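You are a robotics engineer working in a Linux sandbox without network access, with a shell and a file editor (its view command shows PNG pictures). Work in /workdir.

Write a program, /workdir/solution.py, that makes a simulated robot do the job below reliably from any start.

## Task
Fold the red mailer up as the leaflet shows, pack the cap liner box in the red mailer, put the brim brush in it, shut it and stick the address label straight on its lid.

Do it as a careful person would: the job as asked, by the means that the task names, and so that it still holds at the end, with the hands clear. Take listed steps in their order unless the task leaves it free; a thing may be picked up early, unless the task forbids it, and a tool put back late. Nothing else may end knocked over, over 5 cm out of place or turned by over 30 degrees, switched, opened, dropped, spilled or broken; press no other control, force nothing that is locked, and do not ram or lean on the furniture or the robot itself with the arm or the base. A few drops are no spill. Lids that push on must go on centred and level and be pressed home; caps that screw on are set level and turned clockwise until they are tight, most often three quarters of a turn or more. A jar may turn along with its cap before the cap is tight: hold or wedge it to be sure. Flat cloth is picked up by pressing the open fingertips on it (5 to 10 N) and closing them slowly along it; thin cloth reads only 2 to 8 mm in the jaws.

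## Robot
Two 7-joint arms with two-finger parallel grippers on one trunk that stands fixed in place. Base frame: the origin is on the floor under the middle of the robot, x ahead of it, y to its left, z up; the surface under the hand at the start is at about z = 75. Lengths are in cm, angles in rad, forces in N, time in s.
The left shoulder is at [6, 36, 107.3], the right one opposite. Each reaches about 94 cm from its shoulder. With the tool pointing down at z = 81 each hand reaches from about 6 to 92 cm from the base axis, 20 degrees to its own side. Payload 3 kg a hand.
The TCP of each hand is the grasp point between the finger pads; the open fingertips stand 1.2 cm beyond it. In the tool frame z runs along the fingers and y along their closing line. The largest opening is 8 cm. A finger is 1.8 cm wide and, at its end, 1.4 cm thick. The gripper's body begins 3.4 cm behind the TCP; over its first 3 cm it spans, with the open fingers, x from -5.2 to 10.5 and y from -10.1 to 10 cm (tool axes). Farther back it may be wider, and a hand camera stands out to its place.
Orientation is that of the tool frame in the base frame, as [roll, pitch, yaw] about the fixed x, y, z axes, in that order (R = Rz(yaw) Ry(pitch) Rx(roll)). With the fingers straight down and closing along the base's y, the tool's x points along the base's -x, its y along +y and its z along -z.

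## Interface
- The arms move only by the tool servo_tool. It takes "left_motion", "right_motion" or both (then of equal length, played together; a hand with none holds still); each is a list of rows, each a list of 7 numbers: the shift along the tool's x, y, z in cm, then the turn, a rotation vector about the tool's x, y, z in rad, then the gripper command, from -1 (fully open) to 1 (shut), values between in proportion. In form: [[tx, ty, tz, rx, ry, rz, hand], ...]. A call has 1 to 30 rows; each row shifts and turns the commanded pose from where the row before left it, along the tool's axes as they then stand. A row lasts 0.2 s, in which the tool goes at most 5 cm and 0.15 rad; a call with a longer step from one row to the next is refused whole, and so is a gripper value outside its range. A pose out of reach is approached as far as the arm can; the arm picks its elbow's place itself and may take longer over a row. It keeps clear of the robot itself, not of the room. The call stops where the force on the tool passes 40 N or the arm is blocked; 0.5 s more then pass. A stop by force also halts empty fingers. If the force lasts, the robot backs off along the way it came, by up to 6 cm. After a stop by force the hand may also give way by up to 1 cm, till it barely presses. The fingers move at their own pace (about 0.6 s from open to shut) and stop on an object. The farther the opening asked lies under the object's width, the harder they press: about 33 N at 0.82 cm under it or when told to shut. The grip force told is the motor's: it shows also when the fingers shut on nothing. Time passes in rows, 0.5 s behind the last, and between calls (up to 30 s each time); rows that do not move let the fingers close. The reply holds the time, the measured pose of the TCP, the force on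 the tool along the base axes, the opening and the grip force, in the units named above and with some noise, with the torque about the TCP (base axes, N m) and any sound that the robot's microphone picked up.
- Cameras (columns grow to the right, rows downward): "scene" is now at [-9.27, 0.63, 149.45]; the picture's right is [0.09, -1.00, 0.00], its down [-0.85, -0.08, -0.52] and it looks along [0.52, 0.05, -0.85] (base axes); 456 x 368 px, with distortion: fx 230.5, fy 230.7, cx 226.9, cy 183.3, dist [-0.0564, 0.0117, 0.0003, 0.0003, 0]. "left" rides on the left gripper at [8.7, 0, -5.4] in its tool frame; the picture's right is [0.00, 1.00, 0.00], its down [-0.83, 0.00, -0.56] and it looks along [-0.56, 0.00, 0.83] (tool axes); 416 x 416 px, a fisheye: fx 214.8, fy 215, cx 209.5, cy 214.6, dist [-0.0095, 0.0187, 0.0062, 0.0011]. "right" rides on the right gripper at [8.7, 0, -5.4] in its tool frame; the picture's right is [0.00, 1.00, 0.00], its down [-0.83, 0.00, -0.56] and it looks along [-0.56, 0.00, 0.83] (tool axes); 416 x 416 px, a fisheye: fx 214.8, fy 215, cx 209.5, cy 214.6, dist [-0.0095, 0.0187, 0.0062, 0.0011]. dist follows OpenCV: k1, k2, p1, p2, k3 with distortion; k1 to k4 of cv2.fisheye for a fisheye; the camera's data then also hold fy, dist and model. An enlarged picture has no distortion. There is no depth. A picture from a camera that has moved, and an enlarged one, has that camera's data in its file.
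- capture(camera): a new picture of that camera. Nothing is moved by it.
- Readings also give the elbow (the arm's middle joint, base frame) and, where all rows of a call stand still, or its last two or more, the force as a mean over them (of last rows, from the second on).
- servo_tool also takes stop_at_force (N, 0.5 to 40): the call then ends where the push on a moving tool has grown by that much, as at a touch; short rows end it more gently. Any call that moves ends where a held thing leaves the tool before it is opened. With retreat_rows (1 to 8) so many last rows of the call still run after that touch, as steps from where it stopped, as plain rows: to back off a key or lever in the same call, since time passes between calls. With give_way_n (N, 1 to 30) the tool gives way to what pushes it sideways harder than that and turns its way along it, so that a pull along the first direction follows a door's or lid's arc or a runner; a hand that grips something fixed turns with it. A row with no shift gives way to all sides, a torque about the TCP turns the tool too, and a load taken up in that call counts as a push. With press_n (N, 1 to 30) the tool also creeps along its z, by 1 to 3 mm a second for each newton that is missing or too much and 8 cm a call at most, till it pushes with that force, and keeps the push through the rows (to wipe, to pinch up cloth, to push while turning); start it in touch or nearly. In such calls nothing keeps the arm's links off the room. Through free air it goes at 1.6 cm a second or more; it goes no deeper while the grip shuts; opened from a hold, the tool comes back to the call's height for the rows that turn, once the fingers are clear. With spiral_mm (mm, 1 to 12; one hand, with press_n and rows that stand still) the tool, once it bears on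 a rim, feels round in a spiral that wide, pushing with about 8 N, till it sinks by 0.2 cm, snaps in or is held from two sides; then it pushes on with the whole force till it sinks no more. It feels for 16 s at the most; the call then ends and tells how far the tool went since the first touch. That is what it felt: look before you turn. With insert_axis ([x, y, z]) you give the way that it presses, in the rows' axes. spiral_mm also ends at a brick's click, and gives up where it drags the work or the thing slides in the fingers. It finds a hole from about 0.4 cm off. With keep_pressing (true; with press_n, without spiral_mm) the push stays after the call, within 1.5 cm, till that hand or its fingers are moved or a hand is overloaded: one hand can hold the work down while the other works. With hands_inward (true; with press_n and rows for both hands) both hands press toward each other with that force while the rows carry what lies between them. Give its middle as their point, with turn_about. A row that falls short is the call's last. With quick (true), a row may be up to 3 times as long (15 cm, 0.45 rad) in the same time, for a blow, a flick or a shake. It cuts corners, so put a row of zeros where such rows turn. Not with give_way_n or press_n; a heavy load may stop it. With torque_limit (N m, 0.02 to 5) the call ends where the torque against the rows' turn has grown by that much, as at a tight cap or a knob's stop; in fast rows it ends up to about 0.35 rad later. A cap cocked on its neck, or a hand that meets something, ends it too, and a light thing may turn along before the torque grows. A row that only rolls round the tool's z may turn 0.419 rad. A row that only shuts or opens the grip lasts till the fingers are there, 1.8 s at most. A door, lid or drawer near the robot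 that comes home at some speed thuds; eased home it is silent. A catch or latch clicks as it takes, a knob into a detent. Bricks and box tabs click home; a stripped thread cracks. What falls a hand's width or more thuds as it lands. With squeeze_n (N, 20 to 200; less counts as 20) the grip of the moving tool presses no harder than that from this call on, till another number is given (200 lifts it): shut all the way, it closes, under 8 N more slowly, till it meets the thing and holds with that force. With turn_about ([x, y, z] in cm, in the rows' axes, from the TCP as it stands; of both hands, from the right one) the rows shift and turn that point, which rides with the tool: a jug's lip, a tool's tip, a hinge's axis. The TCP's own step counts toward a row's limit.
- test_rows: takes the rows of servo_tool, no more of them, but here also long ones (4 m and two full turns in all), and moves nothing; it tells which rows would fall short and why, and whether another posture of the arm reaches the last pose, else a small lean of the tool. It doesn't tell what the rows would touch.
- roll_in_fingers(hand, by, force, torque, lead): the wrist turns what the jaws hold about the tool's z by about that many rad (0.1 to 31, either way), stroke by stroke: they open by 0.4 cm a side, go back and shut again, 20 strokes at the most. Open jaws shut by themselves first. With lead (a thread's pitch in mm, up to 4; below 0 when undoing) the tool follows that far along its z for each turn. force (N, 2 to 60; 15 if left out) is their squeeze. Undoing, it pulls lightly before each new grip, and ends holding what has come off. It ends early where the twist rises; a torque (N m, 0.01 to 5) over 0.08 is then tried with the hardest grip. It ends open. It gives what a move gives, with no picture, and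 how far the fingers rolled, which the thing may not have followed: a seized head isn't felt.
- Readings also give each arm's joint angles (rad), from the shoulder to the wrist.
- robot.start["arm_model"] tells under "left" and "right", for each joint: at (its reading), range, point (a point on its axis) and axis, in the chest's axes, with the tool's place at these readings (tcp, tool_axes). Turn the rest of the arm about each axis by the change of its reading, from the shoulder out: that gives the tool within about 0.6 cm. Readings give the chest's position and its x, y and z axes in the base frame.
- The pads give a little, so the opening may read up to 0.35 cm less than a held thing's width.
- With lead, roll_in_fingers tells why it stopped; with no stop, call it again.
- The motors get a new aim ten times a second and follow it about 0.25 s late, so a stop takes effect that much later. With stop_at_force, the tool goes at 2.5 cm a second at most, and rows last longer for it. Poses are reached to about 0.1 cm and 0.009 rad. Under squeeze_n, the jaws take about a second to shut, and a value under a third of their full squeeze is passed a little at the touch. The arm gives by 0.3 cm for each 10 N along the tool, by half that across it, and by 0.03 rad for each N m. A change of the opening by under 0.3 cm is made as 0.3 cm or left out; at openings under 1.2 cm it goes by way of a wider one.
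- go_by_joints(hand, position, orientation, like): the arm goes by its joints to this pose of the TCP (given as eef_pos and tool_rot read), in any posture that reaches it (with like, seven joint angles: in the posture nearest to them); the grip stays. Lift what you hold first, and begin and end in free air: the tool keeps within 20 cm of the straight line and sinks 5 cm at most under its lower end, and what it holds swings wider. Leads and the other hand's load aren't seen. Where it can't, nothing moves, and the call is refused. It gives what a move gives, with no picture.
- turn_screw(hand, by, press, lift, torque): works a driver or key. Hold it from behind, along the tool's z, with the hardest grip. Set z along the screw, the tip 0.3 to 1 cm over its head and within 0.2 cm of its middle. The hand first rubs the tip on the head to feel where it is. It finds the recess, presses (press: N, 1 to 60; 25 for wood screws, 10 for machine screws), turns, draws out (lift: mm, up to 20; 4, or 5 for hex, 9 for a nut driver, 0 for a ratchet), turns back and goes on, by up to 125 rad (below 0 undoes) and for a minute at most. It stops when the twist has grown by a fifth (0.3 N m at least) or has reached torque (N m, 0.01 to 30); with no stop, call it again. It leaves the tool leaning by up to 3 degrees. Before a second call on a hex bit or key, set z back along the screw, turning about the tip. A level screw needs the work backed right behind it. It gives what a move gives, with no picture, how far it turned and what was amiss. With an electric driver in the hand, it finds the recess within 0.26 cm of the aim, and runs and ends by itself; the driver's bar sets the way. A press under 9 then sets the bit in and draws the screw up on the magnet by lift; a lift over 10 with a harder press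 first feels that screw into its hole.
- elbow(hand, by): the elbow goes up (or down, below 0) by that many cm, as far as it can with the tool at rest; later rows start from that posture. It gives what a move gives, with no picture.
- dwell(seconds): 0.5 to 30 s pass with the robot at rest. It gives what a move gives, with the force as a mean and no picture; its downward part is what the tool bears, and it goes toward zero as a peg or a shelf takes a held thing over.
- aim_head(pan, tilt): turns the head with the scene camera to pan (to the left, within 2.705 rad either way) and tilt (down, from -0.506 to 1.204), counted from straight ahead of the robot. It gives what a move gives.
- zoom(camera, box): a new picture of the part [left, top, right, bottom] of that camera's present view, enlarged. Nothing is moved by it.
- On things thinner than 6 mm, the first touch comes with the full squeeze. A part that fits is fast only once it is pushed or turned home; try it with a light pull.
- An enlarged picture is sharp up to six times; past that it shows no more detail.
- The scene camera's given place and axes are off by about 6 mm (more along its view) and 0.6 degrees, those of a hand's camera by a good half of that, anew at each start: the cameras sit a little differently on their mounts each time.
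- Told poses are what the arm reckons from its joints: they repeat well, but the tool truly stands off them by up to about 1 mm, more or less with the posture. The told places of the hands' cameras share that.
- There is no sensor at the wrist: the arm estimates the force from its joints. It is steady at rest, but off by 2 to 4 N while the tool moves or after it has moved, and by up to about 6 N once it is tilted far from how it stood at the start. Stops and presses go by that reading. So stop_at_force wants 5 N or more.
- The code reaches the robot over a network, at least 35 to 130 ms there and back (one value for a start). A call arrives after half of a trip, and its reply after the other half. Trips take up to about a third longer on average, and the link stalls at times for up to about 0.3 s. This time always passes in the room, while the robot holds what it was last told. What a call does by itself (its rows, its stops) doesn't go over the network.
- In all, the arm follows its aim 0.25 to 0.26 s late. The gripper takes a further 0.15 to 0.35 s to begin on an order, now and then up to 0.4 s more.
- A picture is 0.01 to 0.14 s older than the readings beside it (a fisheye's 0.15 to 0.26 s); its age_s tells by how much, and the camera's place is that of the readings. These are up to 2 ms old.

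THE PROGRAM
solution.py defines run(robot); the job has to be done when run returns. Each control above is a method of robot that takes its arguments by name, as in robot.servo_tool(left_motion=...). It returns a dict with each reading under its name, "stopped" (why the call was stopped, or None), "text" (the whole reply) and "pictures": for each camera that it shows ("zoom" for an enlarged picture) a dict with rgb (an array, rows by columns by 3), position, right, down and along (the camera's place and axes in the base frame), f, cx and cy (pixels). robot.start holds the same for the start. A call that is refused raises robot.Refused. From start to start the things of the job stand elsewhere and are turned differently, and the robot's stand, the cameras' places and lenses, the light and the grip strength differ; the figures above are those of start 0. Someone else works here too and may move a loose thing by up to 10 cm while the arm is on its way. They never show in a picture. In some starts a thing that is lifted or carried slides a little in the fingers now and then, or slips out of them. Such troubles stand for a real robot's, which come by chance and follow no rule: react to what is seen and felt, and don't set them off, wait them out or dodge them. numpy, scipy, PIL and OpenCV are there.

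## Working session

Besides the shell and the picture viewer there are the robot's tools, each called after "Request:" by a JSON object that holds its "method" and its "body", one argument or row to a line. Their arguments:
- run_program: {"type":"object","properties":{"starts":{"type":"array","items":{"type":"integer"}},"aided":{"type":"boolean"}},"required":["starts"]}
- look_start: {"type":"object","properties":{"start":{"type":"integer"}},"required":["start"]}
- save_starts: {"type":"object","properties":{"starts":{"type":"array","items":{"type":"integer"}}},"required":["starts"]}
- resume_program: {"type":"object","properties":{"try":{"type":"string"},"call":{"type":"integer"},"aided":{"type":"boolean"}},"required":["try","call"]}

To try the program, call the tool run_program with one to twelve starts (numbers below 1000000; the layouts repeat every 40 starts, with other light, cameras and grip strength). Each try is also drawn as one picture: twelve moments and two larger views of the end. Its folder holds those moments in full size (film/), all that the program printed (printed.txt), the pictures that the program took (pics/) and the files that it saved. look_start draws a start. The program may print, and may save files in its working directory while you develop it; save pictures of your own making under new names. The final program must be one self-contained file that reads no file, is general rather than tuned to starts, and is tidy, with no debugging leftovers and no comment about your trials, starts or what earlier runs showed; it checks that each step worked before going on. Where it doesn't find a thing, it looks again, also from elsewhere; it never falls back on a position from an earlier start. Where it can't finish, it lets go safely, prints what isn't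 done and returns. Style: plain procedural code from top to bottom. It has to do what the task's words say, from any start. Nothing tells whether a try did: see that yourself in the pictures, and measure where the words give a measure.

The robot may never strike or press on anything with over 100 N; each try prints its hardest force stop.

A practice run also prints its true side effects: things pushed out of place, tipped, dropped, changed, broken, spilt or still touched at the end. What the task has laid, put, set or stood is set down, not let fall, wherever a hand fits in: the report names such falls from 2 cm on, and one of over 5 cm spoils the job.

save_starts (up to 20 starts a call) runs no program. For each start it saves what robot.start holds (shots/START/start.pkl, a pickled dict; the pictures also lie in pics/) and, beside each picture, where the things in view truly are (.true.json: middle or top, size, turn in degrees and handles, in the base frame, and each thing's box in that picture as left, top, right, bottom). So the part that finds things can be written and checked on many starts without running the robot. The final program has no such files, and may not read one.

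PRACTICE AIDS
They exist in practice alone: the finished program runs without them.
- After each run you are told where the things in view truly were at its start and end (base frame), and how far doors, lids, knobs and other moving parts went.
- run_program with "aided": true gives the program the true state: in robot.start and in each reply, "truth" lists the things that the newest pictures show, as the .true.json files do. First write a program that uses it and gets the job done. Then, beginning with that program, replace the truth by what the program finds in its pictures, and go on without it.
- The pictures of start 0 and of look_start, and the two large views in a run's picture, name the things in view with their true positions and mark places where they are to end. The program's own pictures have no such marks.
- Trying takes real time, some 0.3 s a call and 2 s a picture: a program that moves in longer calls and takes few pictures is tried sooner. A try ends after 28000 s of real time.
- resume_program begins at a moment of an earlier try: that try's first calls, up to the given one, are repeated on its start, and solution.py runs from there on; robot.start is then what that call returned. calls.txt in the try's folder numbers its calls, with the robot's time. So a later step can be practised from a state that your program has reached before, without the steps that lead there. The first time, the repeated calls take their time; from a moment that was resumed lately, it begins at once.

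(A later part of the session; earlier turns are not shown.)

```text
truly, at the end (base frame, cm): address label middle [51.0, 16.1, 81.2], turned -88.0 degrees; red mailer left wall top middle [50.7, 26.8, 81.3], turned to 90.2 degrees (shut 90.0, open 0.0); red mailer right wall top middle [51.1, 10.7, 81.2], turned to 94.3 degrees (shut 90.0, open 0.0); red mailer right front ear middle [48.3, 10.7, 78.1], turned to 89.4 degrees (shut 90.0, open 0.0); red mailer left outer wall middle [50.7, 27.1, 78.2], turned to 89.5 degrees (shut 90.0, open 0.0); red mailer left lid wing middle [50.8, 25.9, 78.8], turned to 90.8 degrees (shut 90.0, open 0.0); red mailer right outer wall middle [51.1, 10.4, 78.2], turned to 89.6 degrees (shut 90.0, open 0.0); red mailer left inner wall middle [50.7, 26.4, 78.3], turned to 89.1 degrees (shut 90.0, open 0.0); red mailer right lid wing middle [51.2, 11.6, 78.8], turned to 91.5 degrees (shut 90.0, open 0.0); red mailer right inner wall middle [51.1, 11.1, 78.2], turned to 85.0 degrees (shut 90.0, open 0.0); red mailer lid middle [50.9, 18.8, 81.0], turned to 91.5 degrees (shut 90.0, open 0.0); red mailer front wall middle [45.9, 18.6, 78.2], turned to 89.2 degrees (shut 90.0, open 0.0); red mailer tuck flap middle [46.2, 18.6, 78.1], turned to 88.1 degrees (shut 90.0, open 0.0); red mailer back wall middle [55.7, 18.9, 78.2], turned to 91.2 degrees (shut 90.0, open 0.0); parcel board middle [63.1, -14.5, 75.4], turned -77.0 degrees; label feeder middle [72.5, -12.3, 79.5], turned -77.0 degrees
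truly, parts that move: red mailer left back ear turns from 90 (shut) to 0 (open) degrees: 0 at the start, -45.7 to 148.5 on the way, 89.4 at the end; red mailer left outer wall turns from 90 (shut) to 0 (open) degrees: -0 at the start, -0 to 90.4 on the way, 89.5 at the end; red mailer back wall turns from 90 (shut) to 0 (open) degrees: -0 at the start, -0 to 153.7 on the way, 91.2 at the end; red mailer left wall top turns from 90 (shut) to 0 (open) degrees: -0 at the start, -0 to 96.4 on the way, 90.2 at the end; red mailer left lid wing turns from 90 (shut) to 0 (open) degrees: 0 at the start, 0 to 156.5 on the way, 90.8 at the end; red mailer lid turns from 90 (shut) to 0 (open) degrees: -0 at the start, -76.7 to 91.5 on the way, 91.5 at the end; red mailer left inner wall turns from 90 (shut) to 0 (open) degrees: -0 at the start, -0 to 109.5 on the way, 89.1 at the end; red mailer left front ear turns from 90 (shut) to 0 (open) degrees: -0 at the start, -23.6 to 153.1 on the way, 89.4 at the end
The mailer is folded, packed, shut and labelled.

start 206: the program ran to its end; ended at 738 s after 469 calls; force stops 0; side effects: none; picture: runs/099_start206/film.png
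truly, at the start (base frame, cm): red mailer middle [59.9, 22.1, 75.1], turned -124.0 degrees; cap liner box middle [69.7, -11.5, 76.6], turned 85.0 degrees; red mailer inside top [60.2, 21.9, 75.3], turned -124.0 degrees; brim brush middle [77.2, -12.1, 76.7], turned 85.0 degrees; address label middle [58.7, -10.7, 83.3], turned 85.0 degrees; label feeder middle [54.7, -10.4, 79.5], turned 85.0 degrees; red mailer right front ear middle [47.8, 18.1, 75.1], turned to -0.0 degrees (shut 90.0, open 0.0); red mailer front wall middle [53.3, 26.5, 75.1], turned to 0.0 degrees (shut 90.0, open 0.0); parcel board middle [64.3, -11.1, 75.4], turned 85.0 degrees; red mailer right outer wall middle [53.5, 12.6, 75.1], turned to -0.0 degrees (shut 90.0, open 0.0); red mailer right wall top middle [51.6, 9.8, 75.1], turned to -0.0 degrees (shut 90.0, open 0.0); red mailer left front ear middle [59.1, 34.9, 75.1], turned to -0.0 degrees (shut 90.0, open 0.0); red mailer right inner wall middle [49.8, 7.1, 75.1], turned to -0.0 degrees (shut 90.0, open 0.0); cap brush middle [70.9, -32.8, 76.6], turned -62.0 degrees; red mailer right back ear middle [60.7, 9.3, 75.1], turned to 0.0 degrees (shut 90.0, open 0.0); red mailer back wall middle [66.5, 17.7, 75.1], turned to -0.0 degrees (shut 90.0, open 0.0)
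truly, at the end (base frame, cm): address label middle [50.4, 25.5, 81.2], turned -106.0 degrees; red mailer right wall top middle [48.6, 20.6, 81.2], turned to 94.7 degrees (shut 90.0, open 0.0); red mailer left wall top middle [53.1, 36.0, 81.3], turned to 90.4 degrees (shut 90.0, open 0.0); red mailer right outer wall middle [48.5, 20.3, 78.2], turned to 89.6 degrees (shut 90.0, open 0.0); red mailer right lid wing middle [49.0, 21.4, 78.8], turned to 91.2 degrees (shut 90.0, open 0.0); red mailer right inner wall middle [48.7, 20.9, 78.2], turned to 84.6 degrees (shut 90.0, open 0.0); red mailer left outer wall middle [53.2, 36.3, 78.2], turned to 89.5 degrees (shut 90.0, open 0.0); red mailer left inner wall middle [53.0, 35.6, 78.3], turned to 88.9 degrees (shut 90.0, open 0.0); red mailer lid middle [50.9, 28.3, 81.0], turned to 91.5 degrees (shut 90.0, open 0.0); red mailer front wall middle [46.1, 29.7, 78.2], turned to 89.2 degrees (shut 90.0, open 0.0); red mailer tuck flap middle [46.4, 29.6, 78.1], turned to 88.1 degrees (shut 90.0, open 0.0); red mailer back wall middle [55.5, 26.9, 78.2], turned to 91.2 degrees (shut 90.0, open 0.0); label feeder middle [54.8, -10.3, 79.5], turned 86.0 degrees; box lid middle [76.3, 61.0, 85.0], turned -89.0 degrees; baseball cap middle [77.2, 61.5, 79.9], its own corners [[62.5, 68.3, 76.5], [63.2, 53.4, 76.2], [84.3, 53.9, 76.5], [90.2, 70.6, 81.2]], 69% lying open; baseball cap middle [79.4, 60.6, 82.4], its own corners [[66.7, 68.7, 78.7], [66.4, 54.4, 77.7], [87.3, 53.0, 81.0], [87.1, 66.6, 83.2]], 71% lying open
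truly, parts that move: red mailer right front ear turns from 90 (shut) to 0 (open) degrees: -0 at the start, -21.7 to 150 on the way, 89.4 at the end; red mailer front wall turns from 90 (shut) to 0 (open) degrees: 0 at the start, 0 to 146.1 on the way, 89.2 at the end; red mailer right outer wall turns from 90 (shut) to 0 (open) degrees: -0 at the start, -0.5 to 90.4 on the way, 89.6 at the end; red mailer right wall top turns from 90 (shut) to 0 (open) degrees: -0 at the start, -0.2 to 98.6 on the way, 94.7 at the end; red mailer left front ear turns from 90 (shut) to 0 (open) degrees: -0 at the start, -21.7 to 151.2 on the way, 89.4 at the end; red mailer right inner wall turns from 90 (shut) to 0 (open) degrees: -0 at the start, -0 to 107.9 on the way, 84.6 at the end; red mailer right back ear turns from 90 (shut) to 0 (open) degrees: 0 at the start, -43.8 to 148.2 on the way, 89.4 at the end; red mailer back wall turns from 90 (shut) to 0 (open) degrees: -0 at the start, -0 to 153.2 on the way, 91.2 at the end
Setback in trying to roll the right wall over its ears: a hand could not go its way.
The right hand is held up: a hand could not go its way.
The right hand is held up: a hand could not go its way.
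The mailer is folded, packed, shut and labelled.

start 207: the program ran to its end; ended at 772 s after 469 calls; force stops 0; side effects: none; picture: runs/099_start207/film.png
truly, at the start (base frame, cm): red mailer middle [67.1, 25.5, 75.1], turned 54.0 degrees; cap liner box middle [67.4, -8.7, 76.6], turned -82.0 degrees; red mailer inside top [66.7, 25.7, 75.3], turned 54.0 degrees; brim brush middle [60.0, -9.7, 76.7], turned -82.0 degrees; address label middle [78.3, -7.2, 83.3], turned -82.0 degrees; parcel board middle [72.8, -7.9, 75.4], turned -82.0 degrees; red mailer lid middle [54.3, 34.8, 75.1], turned to -0.0 degrees (shut 90.0, open 0.0); red mailer back wall middle [60.6, 30.2, 75.1], turned to -0.0 degrees (shut 90.0, open 0.0); red mailer left lid wing middle [48.8, 27.1, 75.1], turned to 0.0 degrees (shut 90.0, open 0.0); red mailer left back ear middle [54.8, 21.9, 75.1], turned to 0.0 degrees (shut 90.0, open 0.0); label feeder middle [82.4, -6.6, 79.5], turned -82.0 degrees; red mailer tuck flap middle [48.3, 39.1, 75.1], turned to -0.0 degrees (shut 90.0, open 0.0); red mailer right lid wing middle [59.9, 42.4, 75.1], turned to 0.0 degrees (shut 90.0, open 0.0); red mailer left outer wall middle [60.3, 16.3, 75.1], turned to -0.0 degrees (shut 90.0, open 0.0); red mailer right back ear middle [66.7, 38.3, 75.1], turned to 0.0 degrees (shut 90.0, open 0.0); cap brush middle [80.9, -32.8, 76.6], turned -62.0 degrees
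truly, at the end (base frame, cm): red mailer middle [57.1, 25.4, 75.1], turned -88.0 degrees; address label middle [57.3, 22.7, 81.2], turned -88.0 degrees; red mailer left wall top middle [56.9, 33.4, 81.3], turned to 86.9 degrees (shut 90.0, open 0.0); red mailer right wall top middle [57.4, 17.4, 81.2], turned to 94.7 degrees (shut 90.0, open 0.0); red mailer right front ear middle [54.6, 17.3, 78.1], turned to 89.4 degrees (shut 90.0, open 0.0); red mailer left outer wall middle [56.9, 33.8, 78.2], turned to 89.5 degrees (shut 90.0, open 0.0); red mailer right outer wall middle [57.4, 17.1, 78.2], turned to 89.6 degrees (shut 90.0, open 0.0); red mailer right lid wing middle [57.5, 18.3, 78.8], turned to 91.3 degrees (shut 90.0, open 0.0); red mailer left inner wall middle [56.9, 33.0, 78.3], turned to 92.4 degrees (shut 90.0, open 0.0); red mailer right inner wall middle [57.4, 17.8, 78.2], turned to 84.6 degrees (shut 90.0, open 0.0); red mailer lid middle [57.2, 25.4, 81.0], turned to 91.5 degrees (shut 90.0, open 0.0); red mailer front wall middle [52.2, 25.3, 78.2], turned to 89.2 degrees (shut 90.0, open 0.0); red mailer tuck flap middle [52.5, 25.3, 78.1], turned to 88.1 degrees (shut 90.0, open 0.0); red mailer back wall middle [62.0, 25.6, 78.2], turned to 91.2 degrees (shut 90.0, open 0.0); parcel board middle [72.9, -7.9, 75.4], turned -82.0 degrees; label feeder middle [82.4, -6.6, 79.5], turned -82.0 degrees
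truly, parts that move: red mailer lid turns from 90 (shut) to 0 (open) degrees: -0 at the start, -75.8 to 91.5 on the way, 91.5 at the end; red mailer back wall turns from 90 (shut) to 0 (open) degrees: -0 at the start, -1.4 to 152.2 on the way, 91.2 at the end; red mailer left lid wing turns from 90 (shut) to 0 (open) degrees: 0 at the start, -1.5 to 157.9 on the way, 91.6 at the end; red mailer left back ear turns from 90 (shut) to 0 (open) degrees: 0 at the start, -40.5 to 148.6 on the way, 89.4 at the end; red mailer tuck flap turns from 90 (shut) to 0 (open) degrees: -0 at the start, -2 to 115.2 on the way, 88.1 at the end; red mailer right lid wing turns from 90 (shut) to 0 (open) degrees: 0 at the start, 0 to 157.3 on the way, 91.3 at the end; red mailer left outer wall turns from 90 (shut) to 0 (open) degrees: -0 at the start, -1 to 90.4 on the way, 89.5 at the end; red mailer right back ear turns from 90 (shut) to 0 (open) degrees: 0 at the start, -40.5 to 143.8 on the way, 89.4 at the end
The mailer is folded, packed, shut and labelled.

start 208: the program ran to its end; ended at 759 s after 485 calls; force stops 0; side effects: none; picture: runs/099_start208/film.png
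truly, at the start (base frame, cm): red mailer middle [59.4, 11.0, 75.1], turned -77.0 degrees; cap liner box middle [59.0, -28.5, 76.6], turned -84.0 degrees; red mailer inside top [59.7, 11.0, 75.3], turned -77.0 degrees; brim brush middle [51.5, -29.2, 76.7], turned -84.0 degrees; address label middle [70.0, -27.4, 83.3], turned -84.0 degrees; parcel board middle [64.5, -28.0, 75.4], turned -84.0 degrees; red mailer front wall middle [51.7, 9.1, 75.1], turned to 0.0 degrees (shut 90.0, open 0.0); label feeder middle [74.0, -27.1, 79.5], turned -84.0 degrees; red mailer left front ear middle [49.4, 19.0, 75.1], turned to -0.0 degrees (shut 90.0, open 0.0); red mailer left outer wall middle [56.7, 22.0, 75.1], turned to -0.0 degrees (shut 90.0, open 0.0); red mailer left wall top middle [55.9, 25.3, 75.1], turned to -0.0 degrees (shut 90.0, open 0.0); red mailer back wall middle [67.1, 12.8, 75.1], turned to -0.0 degrees (shut 90.0, open 0.0); red mailer left back ear middle [64.6, 22.6, 75.1], turned to 0.0 degrees (shut 90.0, open 0.0); red mailer left inner wall middle [55.1, 28.5, 75.1], turned to -0.0 degrees (shut 90.0, open 0.0); red mailer right front ear middle [54.1, -0.7, 75.1], turned to -0.0 degrees (shut 90.0, open 0.0); red mailer right outer wall middle [62.0, -0.1, 75.1], turned to -0.0 degrees (shut 90.0, open 0.0)
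truly, at the end (base frame, cm): address label middle [52.8, 4.3, 81.2], turned -85.0 degrees; red mailer right wall top middle [53.1, -1.0, 81.2], turned to 94.6 degrees (shut 90.0, open 0.0); red mailer left wall top middle [51.9, 15.0, 81.3], turned to 89.5 degrees (shut 90.0, open 0.0); red mailer right outer wall middle [53.1, -1.3, 78.2], turned to 89.6 degrees (shut 90.0, open 0.0); red mailer left outer wall middle [51.9, 15.3, 78.2], turned to 89.5 degrees (shut 90.0, open 0.0); red mailer right inner wall middle [53.1, -0.6, 78.2], turned to 84.7 degrees (shut 90.0, open 0.0); red mailer left inner wall middle [52.0, 14.6, 78.3], turned to 89.8 degrees (shut 90.0, open 0.0); red mailer lid middle [52.5, 7.0, 81.0], turned to 91.5 degrees (shut 90.0, open 0.0); red mailer front wall middle [47.6, 6.7, 78.2], turned to 89.2 degrees (shut 90.0, open 0.0); red mailer tuck flap middle [47.9, 6.7, 78.1], turned to 88.1 degrees (shut 90.0, open 0.0); red mailer back wall middle [57.3, 7.4, 78.2], turned to 91.2 degrees (shut 90.0, open 0.0); parcel board middle [64.5, -28.0, 75.4], turned -85.0 degrees; label feeder middle [74.0, -27.1, 79.5], turned -85.0 degrees; box lid middle [81.3, 45.8, 85.0], turned -88.0 degrees; baseball cap middle [82.2, 46.4, 79.9], its own corners [[67.3, 52.9, 76.5], [68.3, 38.0, 76.3], [89.3, 38.8, 76.5], [95.0, 55.7, 81.2]], 68% lying open; baseball cap middle [81.9, 46.4, 79.6], its own corners [[68.3, 53.6, 75.6], [68.9, 38.2, 75.6], [89.7, 40.3, 76.4], [89.8, 53.8, 76.6]], 70% lying open
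truly, parts that move: red mailer front wall turns from 90 (shut) to 0 (open) degrees: 0 at the start, 0 to 146 on the way, 89.2 at the end; red mailer left front ear turns from 90 (shut) to 0 (open) degrees: -0 at the start, -21.5 to 152.5 on the way, 89.4 at the end; red mailer left outer wall turns from 90 (shut) to 0 (open) degrees: -0 at the start, -0 to 90.4 on the way, 89.5 at the end; red mailer left wall top turns from 90 (shut) to 0 (open) degrees: -0 at the start, -0 to 97.4 on the way, 89.5 at the end; red mailer back wall turns from 90 (shut) to 0 (open) degrees: -0 at the start, -0 to 152.5 on the way, 91.2 at the end; red mailer left back ear turns from 90 (shut) to 0 (open) degrees: 0 at the start, -41.4 to 148.8 on the way, 89.4 at the end; red mailer left inner wall turns from 90 (shut) to 0 (open) degrees: -0 at the start, -0 to 109.4 on the way, 89.8 at the end; red mailer right front ear turns from 90 (shut) to 0 (open) degrees: -0 at the start, -21.5 to 154.7 on the way, 89.4 at the end
Setback in trying to roll the left wall over its ears: a hand could not go its way.
The left hand is held up: a hand could not go its way.
The mailer is folded, packed, shut and labelled.

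start 209: the program ran to its end; ended at 788 s after 468 calls; force stops 0; side effects: none; picture: runs/099_start209/film.png
truly, at the start (base frame, cm): red mailer middle [62.3, 19.3, 75.1], turned -52.0 degrees; cap liner box middle [64.1, -9.1, 76.6], turned -91.0 degrees; red mailer inside top [62.6, 19.5, 75.3], turned -52.0 degrees; brim brush middle [56.6, -9.0, 76.7], turned -91.0 degrees; address label middle [75.2, -9.3, 83.3], turned -91.0 degrees; red mailer left wall top middle [53.1, 30.9, 75.1], turned to -0.0 degrees (shut 90.0, open 0.0); red mailer left inner wall middle [51.1, 33.5, 75.1], turned to -0.0 degrees (shut 90.0, open 0.0); red mailer left outer wall middle [55.2, 28.2, 75.1], turned to -0.0 degrees (shut 90.0, open 0.0); red mailer left back ear middle [62.1, 32.1, 75.1], turned to 0.0 degrees (shut 90.0, open 0.0); red mailer left front ear middle [49.9, 22.4, 75.1], turned to -0.0 degrees (shut 90.0, open 0.0); red mailer left lid wing middle [68.8, 36.4, 75.1], turned to 0.0 degrees (shut 90.0, open 0.0); red mailer back wall middle [68.6, 24.2, 75.1], turned to -0.0 degrees (shut 90.0, open 0.0); red mailer front wall middle [56.1, 14.4, 75.1], turned to 0.0 degrees (shut 90.0, open 0.0); red mailer lid middle [74.7, 29.1, 75.1], turned to -0.0 degrees (shut 90.0, open 0.0); label feeder middle [79.2, -9.4, 79.5], turned -91.0 degrees; cap brush middle [75.9, -27.8, 76.6], turned -62.0 degrees
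truly, at the end (base frame, cm): address label middle [51.8, 22.1, 81.2], turned -87.0 degrees; red mailer left wall top middle [51.3, 32.9, 81.3], turned to 90.4 degrees (shut 90.0, open 0.0); red mailer right wall top middle [51.9, 16.9, 81.2], turned to 94.7 degrees (shut 90.0, open 0.0); red mailer right front ear middle [49.1, 16.8, 78.1], turned to 89.4 degrees (shut 90.0, open 0.0); red mailer left outer wall middle [51.3, 33.2, 78.2], turned to 89.5 degrees (shut 90.0, open 0.0); red mailer right outer wall middle [51.9, 16.5, 78.2], turned to 89.6 degrees (shut 90.0, open 0.0); red mailer right lid wing middle [52.0, 17.7, 78.8], turned to 91.4 degrees (shut 90.0, open 0.0); red mailer left inner wall middle [51.3, 32.5, 78.3], turned to 88.9 degrees (shut 90.0, open 0.0); red mailer right inner wall middle [51.9, 17.2, 78.2], turned to 84.6 degrees (shut 90.0, open 0.0); red mailer lid middle [51.6, 24.9, 81.0], turned to 91.5 degrees (shut 90.0, open 0.0); red mailer front wall middle [46.6, 24.7, 78.2], turned to 89.2 degrees (shut 90.0, open 0.0); red mailer tuck flap middle [46.9, 24.7, 78.1], turned to 88.1 degrees (shut 90.0, open 0.0); red mailer back wall middle [56.4, 25.1, 78.2], turned to 91.2 degrees (shut 90.0, open 0.0); parcel board middle [69.6, -9.2, 75.4], turned -91.0 degrees; label feeder middle [79.2, -9.4, 79.5], turned -91.0 degrees; box lid middle [81.3, 65.8, 85.0], turned -88.0 degrees
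truly, parts that move: red mailer left wall top turns from 90 (shut) to 0 (open) degrees: -0 at the start, -0 to 95.4 on the way, 90.4 at the end; red mailer left inner wall turns from 90 (shut) to 0 (open) degrees: -0 at the start, -0 to 108.8 on the way, 88.9 at the end; red mailer left outer wall turns from 90 (shut) to 0 (open) degrees: -0 at the start, -0 to 90.4 on the way, 89.5 at the end; red mailer left back ear turns from 90 (shut) to 0 (open) degrees: 0 at the start, -41.6 to 147.1 on the way, 89.4 at the end; red mailer left front ear turns from 90 (shut) to 0 (open) degrees: -0 at the start, -23.9 to 150.7 on the way, 89.4 at the end; red mailer left lid wing turns from 90 (shut) to 0 (open) degrees: 0 at the start, -0.1 to 157.7 on the way, 91.6 at the end; red mailer back wall turns from 90 (shut) to 0 (open) degrees: -0 at the start, -0.2 to 152.5 on the way, 91.2 at the end; red mailer front wall turns from 90 (shut) to 0 (open) degrees: 0 at the start, 0 to 146.9 on the way, 89.2 at the end
Setback in trying to put the brim brush in: the brush has slipped out.
The mailer is folded, packed, shut and labelled.

start 210: the program ran to its end; ended at 718 s after 451 calls; force stops 0; side effects: none; picture: runs/099_start210/film.png
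truly, at the start (base frame, cm): red mailer middle [56.0, 16.1, 75.1], turned -65.0 degrees; cap liner box middle [63.4, -18.9, 76.6], turned -85.0 degrees; red mailer inside top [56.4, 16.3, 75.3], turned -65.0 degrees; brim brush middle [55.9, -19.6, 76.7], turned -85.0 degrees; address label middle [74.4, -17.8, 83.3], turned -85.0 degrees; red mailer left outer wall middle [51.2, 26.5, 75.1], turned to -0.0 degrees (shut 90.0, open 0.0); red mailer left wall top middle [49.8, 29.6, 75.1], turned to -0.0 degrees (shut 90.0, open 0.0); red mailer left front ear middle [44.7, 22.1, 75.1], turned to -0.0 degrees (shut 90.0, open 0.0); parcel board middle [68.8, -18.3, 75.4], turned -85.0 degrees; red mailer left inner wall middle [48.4, 32.6, 75.1], turned to -0.0 degrees (shut 90.0, open 0.0); red mailer left back ear middle [58.8, 28.6, 75.1], turned to 0.0 degrees (shut 90.0, open 0.0); label feeder middle [78.4, -17.4, 79.5], turned -85.0 degrees; red mailer front wall middle [48.8, 12.8, 75.1], turned to 0.0 degrees (shut 90.0, open 0.0); red mailer back wall middle [63.2, 19.5, 75.1], turned to -0.0 degrees (shut 90.0, open 0.0); red mailer left lid wing middle [66.3, 31.3, 75.1], turned to 0.0 degrees (shut 90.0, open 0.0); red mailer lid middle [70.3, 22.7, 75.1], turned to -0.0 degrees (shut 90.0, open 0.0)
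truly, at the end (base frame, cm): address label middle [52.1, 12.7, 81.2], turned -89.0 degrees; red mailer left wall top middle [52.3, 23.3, 81.3], turned to 87.7 degrees (shut 90.0, open 0.0); red mailer right wall top middle [52.6, 7.3, 81.2], turned to 94.7 degrees (shut 90.0, open 0.0); red mailer left outer wall middle [52.3, 23.7, 78.2], turned to 89.5 degrees (shut 90.0, open 0.0); red mailer right front ear middle [49.8, 7.3, 78.1], turned to 89.4 degrees (shut 90.0, open 0.0); red mailer right outer wall middle [52.6, 7.0, 78.2], turned to 89.6 degrees (shut 90.0, open 0.0); red mailer left inner wall middle [52.3, 23.0, 78.3], turned to 91.6 degrees (shut 90.0, open 0.0); red mailer right lid wing middle [52.7, 8.2, 78.8], turned to 90.7 degrees (shut 90.0, open 0.0); red mailer right inner wall middle [52.6, 7.7, 78.2], turned to 84.6 degrees (shut 90.0, open 0.0); red mailer lid middle [52.5, 15.3, 81.0], turned to 91.5 degrees (shut 90.0, open 0.0); red mailer front wall middle [47.5, 15.3, 78.2], turned to 89.2 degrees (shut 90.0, open 0.0); red mailer tuck flap middle [47.8, 15.3, 78.1], turned to 88.1 degrees (shut 90.0, open 0.0); red mailer back wall middle [57.3, 15.4, 78.2], turned to 91.2 degrees (shut 90.0, open 0.0); parcel board middle [68.7, -18.4, 75.4], turned -85.0 degrees; label feeder middle [78.3, -17.5, 79.5], turned -85.0 degrees; box lid middle [81.3, 55.8, 85.0], turned -88.0 degrees
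truly, parts that move: red mailer left outer wall turns from 90 (shut) to 0 (open) degrees: -0 at the start, -0 to 90.4 on the way, 89.5 at the end; red mailer left wall top turns from 90 (shut) to 0 (open) degrees: -0 at the start, -0 to 96.2 on the way, 87.7 at the end; red mailer left front ear turns from 90 (shut) to 0 (open) degrees: -0 at the start, -22.5 to 148.2 on the way, 89.4 at the end; red mailer left inner wall turns from 90 (shut) to 0 (open) degrees: -0 at the start, -0 to 109.7 on the way, 91.6 at the end; red mailer left back ear turns from 90 (shut) to 0 (open) degrees: 0 at the start, -43.9 to 147.7 on the way, 89.4 at the end; red mailer front wall turns from 90 (shut) to 0 (open) degrees: 0 at the start, 0 to 146.4 on the way, 89.2 at the end; red mailer back wall turns from 90 (shut) to 0 (open) degrees: -0 at the start, -0 to 153.2 on the way, 91.2 at the end; red mailer left lid wing turns from 90 (shut) to 0 (open) degrees: 0 at the start, 0 to 158.1 on the way, 91.7 at the end
The mailer is folded, packed, shut and labelled.

start 211: the program ran to its end; ended at 744 s after 449 calls; force stops 0; side effects: none; picture: runs/099_start211/film.png
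truly, at the start (base frame, cm): red mailer middle [62.9, 29.5, 75.1], turned -119.0 degrees; cap liner box middle [68.7, -4.0, 76.6], turned -85.0 degrees; red mailer inside top [63.3, 29.3, 75.3], turned -119.0 degrees; brim brush middle [61.3, -4.7, 76.7], turned -85.0 degrees; address label middle [79.7, -3.1, 83.3], turned -85.0 degrees; parcel board middle [74.2, -3.5, 75.4], turned -85.0 degrees; label feeder middle [83.8, -2.7, 79.5], turned -85.0 degrees; cap brush middle [80.9, -27.8, 76.6], turned -62.0 degrees; red mailer right front ear middle [51.2, 24.3, 75.1], turned to -0.0 degrees (shut 90.0, open 0.0); red mailer front wall middle [56.0, 33.3, 75.1], turned to 0.0 degrees (shut 90.0, open 0.0); red mailer right outer wall middle [57.4, 19.5, 75.1], turned to -0.0 degrees (shut 90.0, open 0.0); red mailer right wall top middle [55.8, 16.5, 75.1], turned to -0.0 degrees (shut 90.0, open 0.0); red mailer right inner wall middle [54.2, 13.6, 75.1], turned to -0.0 degrees (shut 90.0, open 0.0); red mailer left front ear middle [61.0, 42.1, 75.1], turned to -0.0 degrees (shut 90.0, open 0.0); red mailer right lid wing middle [72.2, 13.7, 75.1], turned to 0.0 degrees (shut 90.0, open 0.0); red mailer right back ear middle [64.9, 16.8, 75.1], turned to 0.0 degrees (shut 90.0, open 0.0)
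truly, at the end (base frame, cm): address label middle [59.1, 27.3, 81.3], turned -90.0 degrees; red mailer left wall top middle [57.6, 38.0, 81.3], turned to 90.1 degrees (shut 90.0, open 0.0); red mailer left outer wall middle [57.6, 38.4, 78.2], turned to 89.5 degrees (shut 90.0, open 0.0); red mailer left inner wall middle [57.6, 37.7, 78.3], turned to 89.2 degrees (shut 90.0, open 0.0); box lid middle [86.3, 65.8, 85.0], turned -88.0 degrees; red mailer lid middle [57.8, 30.0, 81.0], turned to 91.5 degrees (shut 90.0, open 0.0); cap brush middle [80.9, -27.8, 76.6], turned -62.0 degrees; baseball cap middle [89.4, 65.4, 82.4], its own corners [[76.5, 73.4, 78.8], [76.5, 59.1, 77.7], [97.3, 58.0, 81.0], [97.0, 71.6, 83.2]], 71% lying open; baseball cap middle [87.2, 66.4, 79.9], its own corners [[72.3, 72.9, 76.5], [73.3, 58.0, 76.3], [94.3, 58.8, 76.5], [100.0, 75.7, 81.2]], 68% lying open; baseball cap middle [86.9, 66.4, 79.6], its own corners [[73.3, 73.6, 75.6], [73.9, 58.2, 75.6], [94.7, 60.3, 76.4], [94.8, 73.8, 76.6]], 70% lying open; red mailer front wall middle [52.8, 29.9, 78.2], turned to 89.2 degrees (shut 90.0, open 0.0); red mailer tuck flap middle [53.1, 29.9, 78.1], turned to 88.1 degrees (shut 90.0, open 0.0)
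truly, parts that move: red mailer right front ear turns from 90 (shut) to 0 (open) degrees: -0 at the start, -22.4 to 153.9 on the way, 89.4 at the end; red mailer front wall turns from 90 (shut) to 0 (open) degrees: 0 at the start, 0 to 146.3 on the way, 89.2 at the end; red mailer right outer wall turns from 90 (shut) to 0 (open) degrees: -0 at the start, -0.3 to 90.4 on the way, 89.6 at the end; red mailer right wall top turns from 90 (shut) to 0 (open) degrees: -0 at the start, -0.2 to 98.8 on the way, 94.7 at the end; red mailer right inner wall turns from 90 (shut) to 0 (open) degrees: -0 at the start, -0 to 110 on the way, 84.6 at the end; red mailer left front ear turns from 90 (shut) to 0 (open) degrees: -0 at the start, -22.4 to 150.5 on the way, 89.4 at the end; red mailer right lid wing turns from 90 (shut) to 0 (open) degrees: 0 at the start, 0 to 157.7 on the way, 91.5 at the end; red mailer right back ear turns from 90 (shut) to 0 (open) degrees: 0 at the start, -43.3 to 144.4 on the way, 89.4 at the end
Stopped: the label has gone on askew. Not done: stick the label on.
```

```bash
cd /workdir; ls; ls runs/099_start204 runs/099_start204/pics | head -80; cat runs/099_start204/printed.txt; cat runs/099_start211/printed.txt
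```

```text
__pycache__
callat
dev
last
lastn
lat
ll
lq
m.png
m1.png
pics
runs
shots
shots.jpg
show
sm
solution.py
src
start0
tape
runs/099_start204:
calls.txt
film
film.png
pics
printed.txt
solution.py

runs/099_start204/pics:
000_left.json
000_left.png
000_right.json
000_right.png
000_scene.json
000_scene.png
004_left.json
004_left.png
005_right.json
005_right.png
006_zoom.json
006_zoom.png
009_left.json
009_left.png
010_right.json
010_right.png
011_zoom.json
011_zoom.png
015_left.json
015_left.png
016_right.json
016_right.png
017_zoom.json
017_zoom.png
022_right.json
022_right.png
023_zoom.json
023_zoom.png
027_left.json
027_left.png
028_right.json
028_right.png
029_zoom.json
029_zoom.png
035_left.json
035_left.png
036_right.json
036_right.png
037_zoom.json
037_zoom.png
046_left.json
046_left.png
047_right.json
047_right.png
048_zoom.json
048_zoom.png
085_left.json
085_left.png
086_right.json
086_right.png
087_zoom.json
087_zoom.png
100_left.json
100_left.png
101_right.json
101_right.png
102_zoom.json
102_zoom.png
113_left.json
113_left.png
114_right.json
114_right.png
115_zoom.json
115_zoom.png
119_left.json
119_left.png
120_right.json
120_right.png
121_zoom.json
121_zoom.png
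126_left.json
Setback in trying to pack the cap liner box: the liner has been moved.
Stopped: the liner cannot be found. Not done: pack the cap liner box; put the brim brush in; shut the mailer; stick the label on.
Stopped: the label has gone on askew. Not done: stick the label on.
```

```bash
cd /workdir; cat src/b_find.py
```

```text
# ---------------------------------------------------------------- the other things

WHITE, BLUE, DARK, WOOD, BARS = (95, 95, 90), (20, 32, 70), (26, 21, 19), (74, 54, 32), (66, 66, 66)
BOARD, TABLETOP, RED, FEEDER, SHADOW = (74, 67, 54), (68, 66, 72), (50, 18, 16), (31, 33, 36), (48, 46, 48)
HUES = np.float32([[0.58, 0.58, 0.58], [1.8, 0, -1.8], [-0.8, 1.6, -0.8]]).T  # brightness, and colour with more weight


def block(length, width, top, bottom, colour, x=0.0, y=0.0):
    """A block as layers (x0, x1, y0, y1, depth under the thing's top, colour), the lowest first."""
    depths = np.linspace(bottom, top, int(np.ceil((bottom - top) / 0.3)) + 1)
    return [(x - length / 2, x + length / 2, y - width / 2, y + width / 2, depth, colour) for depth in depths]


# The ways in which each thing can lie, the usual one first: its size and its layers.
LIES = {
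    "liner": [((10.5, 4.5, 1.7), block(10.5, 4.5, 0, 1.7, BLUE) + block(8.3, 4.5, 0, 0, WHITE, x=1.1)),
              ((10.5, 4.5, 1.7), block(10.5, 4.5, 0, 1.7, BLUE))],
    "brush": [((9, 3.2, 1.8), block(8.8, 3.1, 1.0, 1.8, WOOD) + block(7.8, 2.3, 0, 1.0, DARK)),
              ((9, 3.2, 1.8), block(10.3, 4.6, 1.8, 1.8, SHADOW) + block(7.8, 2.3, 0.8, 1.8, DARK) + block(8.6, 3.1, 0, 0.8, WOOD)),
              ((9, 1.8, 3.2), block(7.8, 1.0, 0.4, 2.8, DARK, y=0.4) + block(8.8, 0.8, 0, 3.2, WOOD, y=-0.5))],
}
LABEL = ((6, 8.5, 0), block(6, 8.5, 0, 0, WHITE) + block(4.2, 1.9, 0, 0, BARS, y=-2.45))
LABEL_ON_FEEDER = (LABEL[0], block(12, 11.8, 0.5, 7.5, FEEDER, y=4) + block(10, 0.8, 0.1, 0.1, BARS, y=-1.5) + LABEL[1])


def painted(layers, ground, spots, slope):
    """The colours seen at spots in the plane of a thing's top, by rays that run on by slope for each cm down."""
    colours = np.tile(np.float32(ground), (len(spots), 1))
    for x0, x1, y0, y1, depth, colour in layers:
        x, y = (spots + depth * slope).T
        colours[(x0 < x) & (x < x1) & (y0 < y) & (y < y1)] = colour
    return colours


def likeness(views, lie, ground, places, yaw, pitch):
    """How like the thing (from -1 to 1) the pictures are if its top is at each of the places."""
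    (length, width, _), layers = lie
    xs, ys = (np.arange(pitch / 2, size / 2 + max(0.4 * width, 1.3), pitch) for size in (length, width))
    spots = np.array([(x, y) for x in np.r_[-xs, xs] for y in np.r_[-ys, ys]])
    axes = spin([0, 0, 1], yaw)[:, :2]
    points = places[:, None] + spots @ axes.T
    total, weight = 0, 0
    for view in views:
        ray = places.mean(0) - view["frame"][:3, 3]
        pixels = project(view, points)
        clear = 1 - sample(view["blind"], pixels, 1)[..., None]
        parts = []
        for colours in (sample(view["rgb"], pixels), painted(layers, ground, spots, ray @ axes / abs(ray[2]))):
            shades = np.sqrt(colours)
            mean = ((clear * shades).sum(1, keepdims=True) + 1e-3) / (clear.sum(1, keepdims=True) + 1e-3)
            parts.append(clear * (shades / mean - 1) @ HUES)
        both, seen, meant = (np.einsum("ijk,ijk->i", parts[a], parts[b]) for a, b in ((0, 1), (0, 0), (1, 1)))
        share = clear.mean((1, 2)) ** 3
        total, weight = total + share * 2 * both / (seen + meant + 1e-6), weight + share
    return total / np.maximum(weight, 0.5)


def match(views, lie, ground, near, reach, turn):
    """The best pose of a thing's top in the plane of the pose near, within reach and turn of it, and its likeness."""
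    views = [dict(view, frame=np.linalg.inv(near) @ view["frame"]) for view in views]
    guesses, coarse = [(0, np.zeros(3), 0)], max(lie[0][1] / 6, 0.8)
    for step, twist, pitch, kept in ((coarse, 10, coarse, 8), (0.4, 4, 0.6, 1), (0.12, 1.5, 0.25, 1), (0.04, 0.5, 0.2, 1)):
        steps, turns = (size * np.arange(-(span // size), span // size + 1) for span, size in ((reach, step), (turn, twist)))
        trials = []
        for _, place, yaw in guesses:
            places = place + np.array([(x, y, 0) for x in steps for y in steps])
            for angle in yaw + turns:
                scores = likeness(views, lie, ground, places, angle, pitch)
                trials.append((scores.max(), places[scores.argmax()], angle))
        guesses, reach, turn = sorted(trials, key=lambda trial: -trial[0])[:kept], 1.1 * step, 0.9 * twist
    score, place, yaw = guesses[0]
    return near @ pose(place, spin([0, 0, 1], yaw)), score


def on_board(T):
    return (np.abs(apply(np.linalg.inv(S["feeder"] @ pose([0, -5.5, 0])), T[:3, 3])[:2]) < (7.5, 16.5)).all()


def without_mailer(view):
    red = cv2.dilate(cv2.erode(view["red"], np.ones((3, 3))), np.ones((11, 11)))
    return dict(view, blind=np.maximum(view["blind"], red))


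def find(name, view, reach, turn=180):
    """Finds the liner box or the brush near where it was, however it lies, on the board or on the table."""
    near, best, view = S[name], (0, None, None), without_mailer(view)
    for board in (on_board(near), not on_board(near)):
        for size, layers in LIES[name]:
            if best[0] < 0.78:
                guess = level(*near[:2, 3], yaw_of(near), TABLE + 0.8 * board + size[2])
                T, score = match([view], (size, layers), BOARD if board else TABLETOP, guess, reach, turn)
                say("   match", name, board, size, round(score, 2), on_board(T))  #dev
                if score > best[0] and on_board(T) == board:
                    best = (score, T, size)
    found(name, *best[:2])  #dev
    if best[0] > 0.63:
        S[name], S["size"][name] = best[1:]
    return best[0] > 0.63


def still_there(name, view, if_unseen):
    """Whether a view shows the thing where it was, as far as that matters for a grip across its width."""
    ground = BOARD if on_board(S[name]) else TABLETOP
    fits = [match([without_mailer(view)], lie, ground, S[name], 7, 20) for lie in LIES[name] if lie[0] == S["size"][name]]
    T, score = max(fits, key=lambda fit: fit[1])
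    found(name, score, T)  #dev
    change = np.linalg.inv(S[name]) @ T
    return abs(change[0, 3]) < 1.6 and abs(change[1, 3]) < 1.3 and abs(yaw_of(change)) < 12 if score > 0.45 else if_unseen


def find_label(views, reach, turn=180):
    """Finds the label on its feeder, and by it the board that the feeder stands on."""
    T, score = match(views, LABEL_ON_FEEDER, BOARD, raised(S["feeder"], 0.18), reach, turn)
    found("label", score, T)  #dev
    if score > 0.63:
        S["feeder"] = raised(T, -0.18)
    return score > 0.63


def aside(hand):
    """A place from which a hand leaves the mailer and the board to the other one."""
    if hand == "left":
        return within_reach(hand, tool(S["mailer"][:3, 3] + [-4, 31, 26], DOWN, [1, 0, 0], np.eye(4)))
    return tool([S["edge"] + 4, S["board"] - 42, TABLE + 28], DOWN, [-1, 0, 0], np.eye(4))


def overlook(hand, place, height):
    """Looks straight down on a place with a hand's camera."""
    go(OTHER[hand], (aside(OTHER[hand]), 8))
    T = tool([place[0], place[1] + 5 * SIGN[hand], TABLE + height], DOWN, [-SIGN[hand], 0, 0], np.eye(4))
    travel(hand, within_reach(hand, T), 8, 0)
    wait(0.5)
    return hand_view(hand)


def seek(name):
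    """Looks for a thing where it was last, then from places around it. Returns the view that shows it."""
    last = S["feeder" if name == "label" else name][:3, 3]
    hand = "left" if last[1] > S["mailer"][1, 3] + 4 else "right"
    for offset, height, reach in (((0, 0, 0), 24, 12), ((-10, 0, 0), 32, 20), ((8, -SIGN[hand] * 10, 0), 32, 20)):
        view = overlook(hand, last + offset, height)
        if find_label([view, scene_view(last, 20)], reach) if name == "label" else find(name, view, reach):
            return view
    raise Unfinished(f"the {name} cannot be found")


def table_edge(views):
    """The x at which most views show a long straight edge across the table's plane."""
    xs = np.arange(25, 60, 0.1)
    points = np.stack(np.meshgrid(xs, S["mailer"][1, 3] + np.arange(-40, 30.0), TABLE, indexing="ij"), -1)[:, :, 0]
    strength = np.zeros(len(xs) - 6)
    for view in views:
        pixels = project(view, points)
        shades = np.sqrt(sample(view["rgb"], pixels))
        shades[sample(np.maximum(view["blind"], view["red"]), pixels, 1) > 0] = np.nan
        rise = np.ma.masked_invalid(shades[6:] - shades[:-6])
        strength += np.sqrt(np.linalg.norm(np.ma.median(rise, 1).filled(0), axis=1)) * np.minimum(rise[..., 0].count(1) / 40, 1)
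    return xs[3 + cv2.GaussianBlur(strength, (0, 0), 1.5).argmax()]


def survey():
    """Finds the flat blank and fits the cameras' mounts on it, then the table's edge and the other things."""
    start = S["robot"].start["pictures"]
    S.update(mailer=level(58, 15, 0), fold=dict.fromkeys(HINGES, 0.0), size={})
    S["scene"] = prepare("scene", start["scene"])
    views = [S["scene"], *(prepare(hand, start[hand]) for hand in HANDS)]
    for _ in range(3):
        weigh_pixels(views, believed())
        S["mailer"] = unpack(search_pose(views, believed(), 27, 180))[0]
        S["correction"] = dict.fromkeys(S["correction"], np.eye(4))
        views = view_from_around(0) + view_from_around(1)[:2] + view_from_around(2)[:2]
        state, share = fit_edges(views, believed(), believed(), calibrate=True)
        seen(views, state, share)  #dev
        if share > 0.88:
            break
        views = mailer_views()
    else:
        raise Unfinished("the flat mailer cannot be found")
    S["mailer"] = unpack(state)[0]
    S["edge"] = table_edge([dict(view, frame=view["frame"] @ S["correction"][view["camera"]]) for view in views])

    S["feeder"] = level(S["edge"] + 21, S["mailer"][1, 3] - 38, 0, TABLE + 8.3)
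    seek("label")
    corners = apply(S["feeder"], [(x, y, 0) for x in (-7.5, 7.5) for y in (-22, 11)])
    left = corners[np.argsort(-corners[:, 1])[:2]]
    S["board"] = np.interp([S["edge"] + 1, S["edge"] + 19], *left[np.argsort(left[:, 0])].T[:2]).max()
    for name, ahead in (("liner", 11), ("brush", 18.4)):
        S[name], S["size"][name] = S["feeder"] @ pose([0, -ahead, -5.8]), LIES[name][0][0]
    say("edge", round(S["edge"], 2), "board", round(S["board"], 1))  #dev
```

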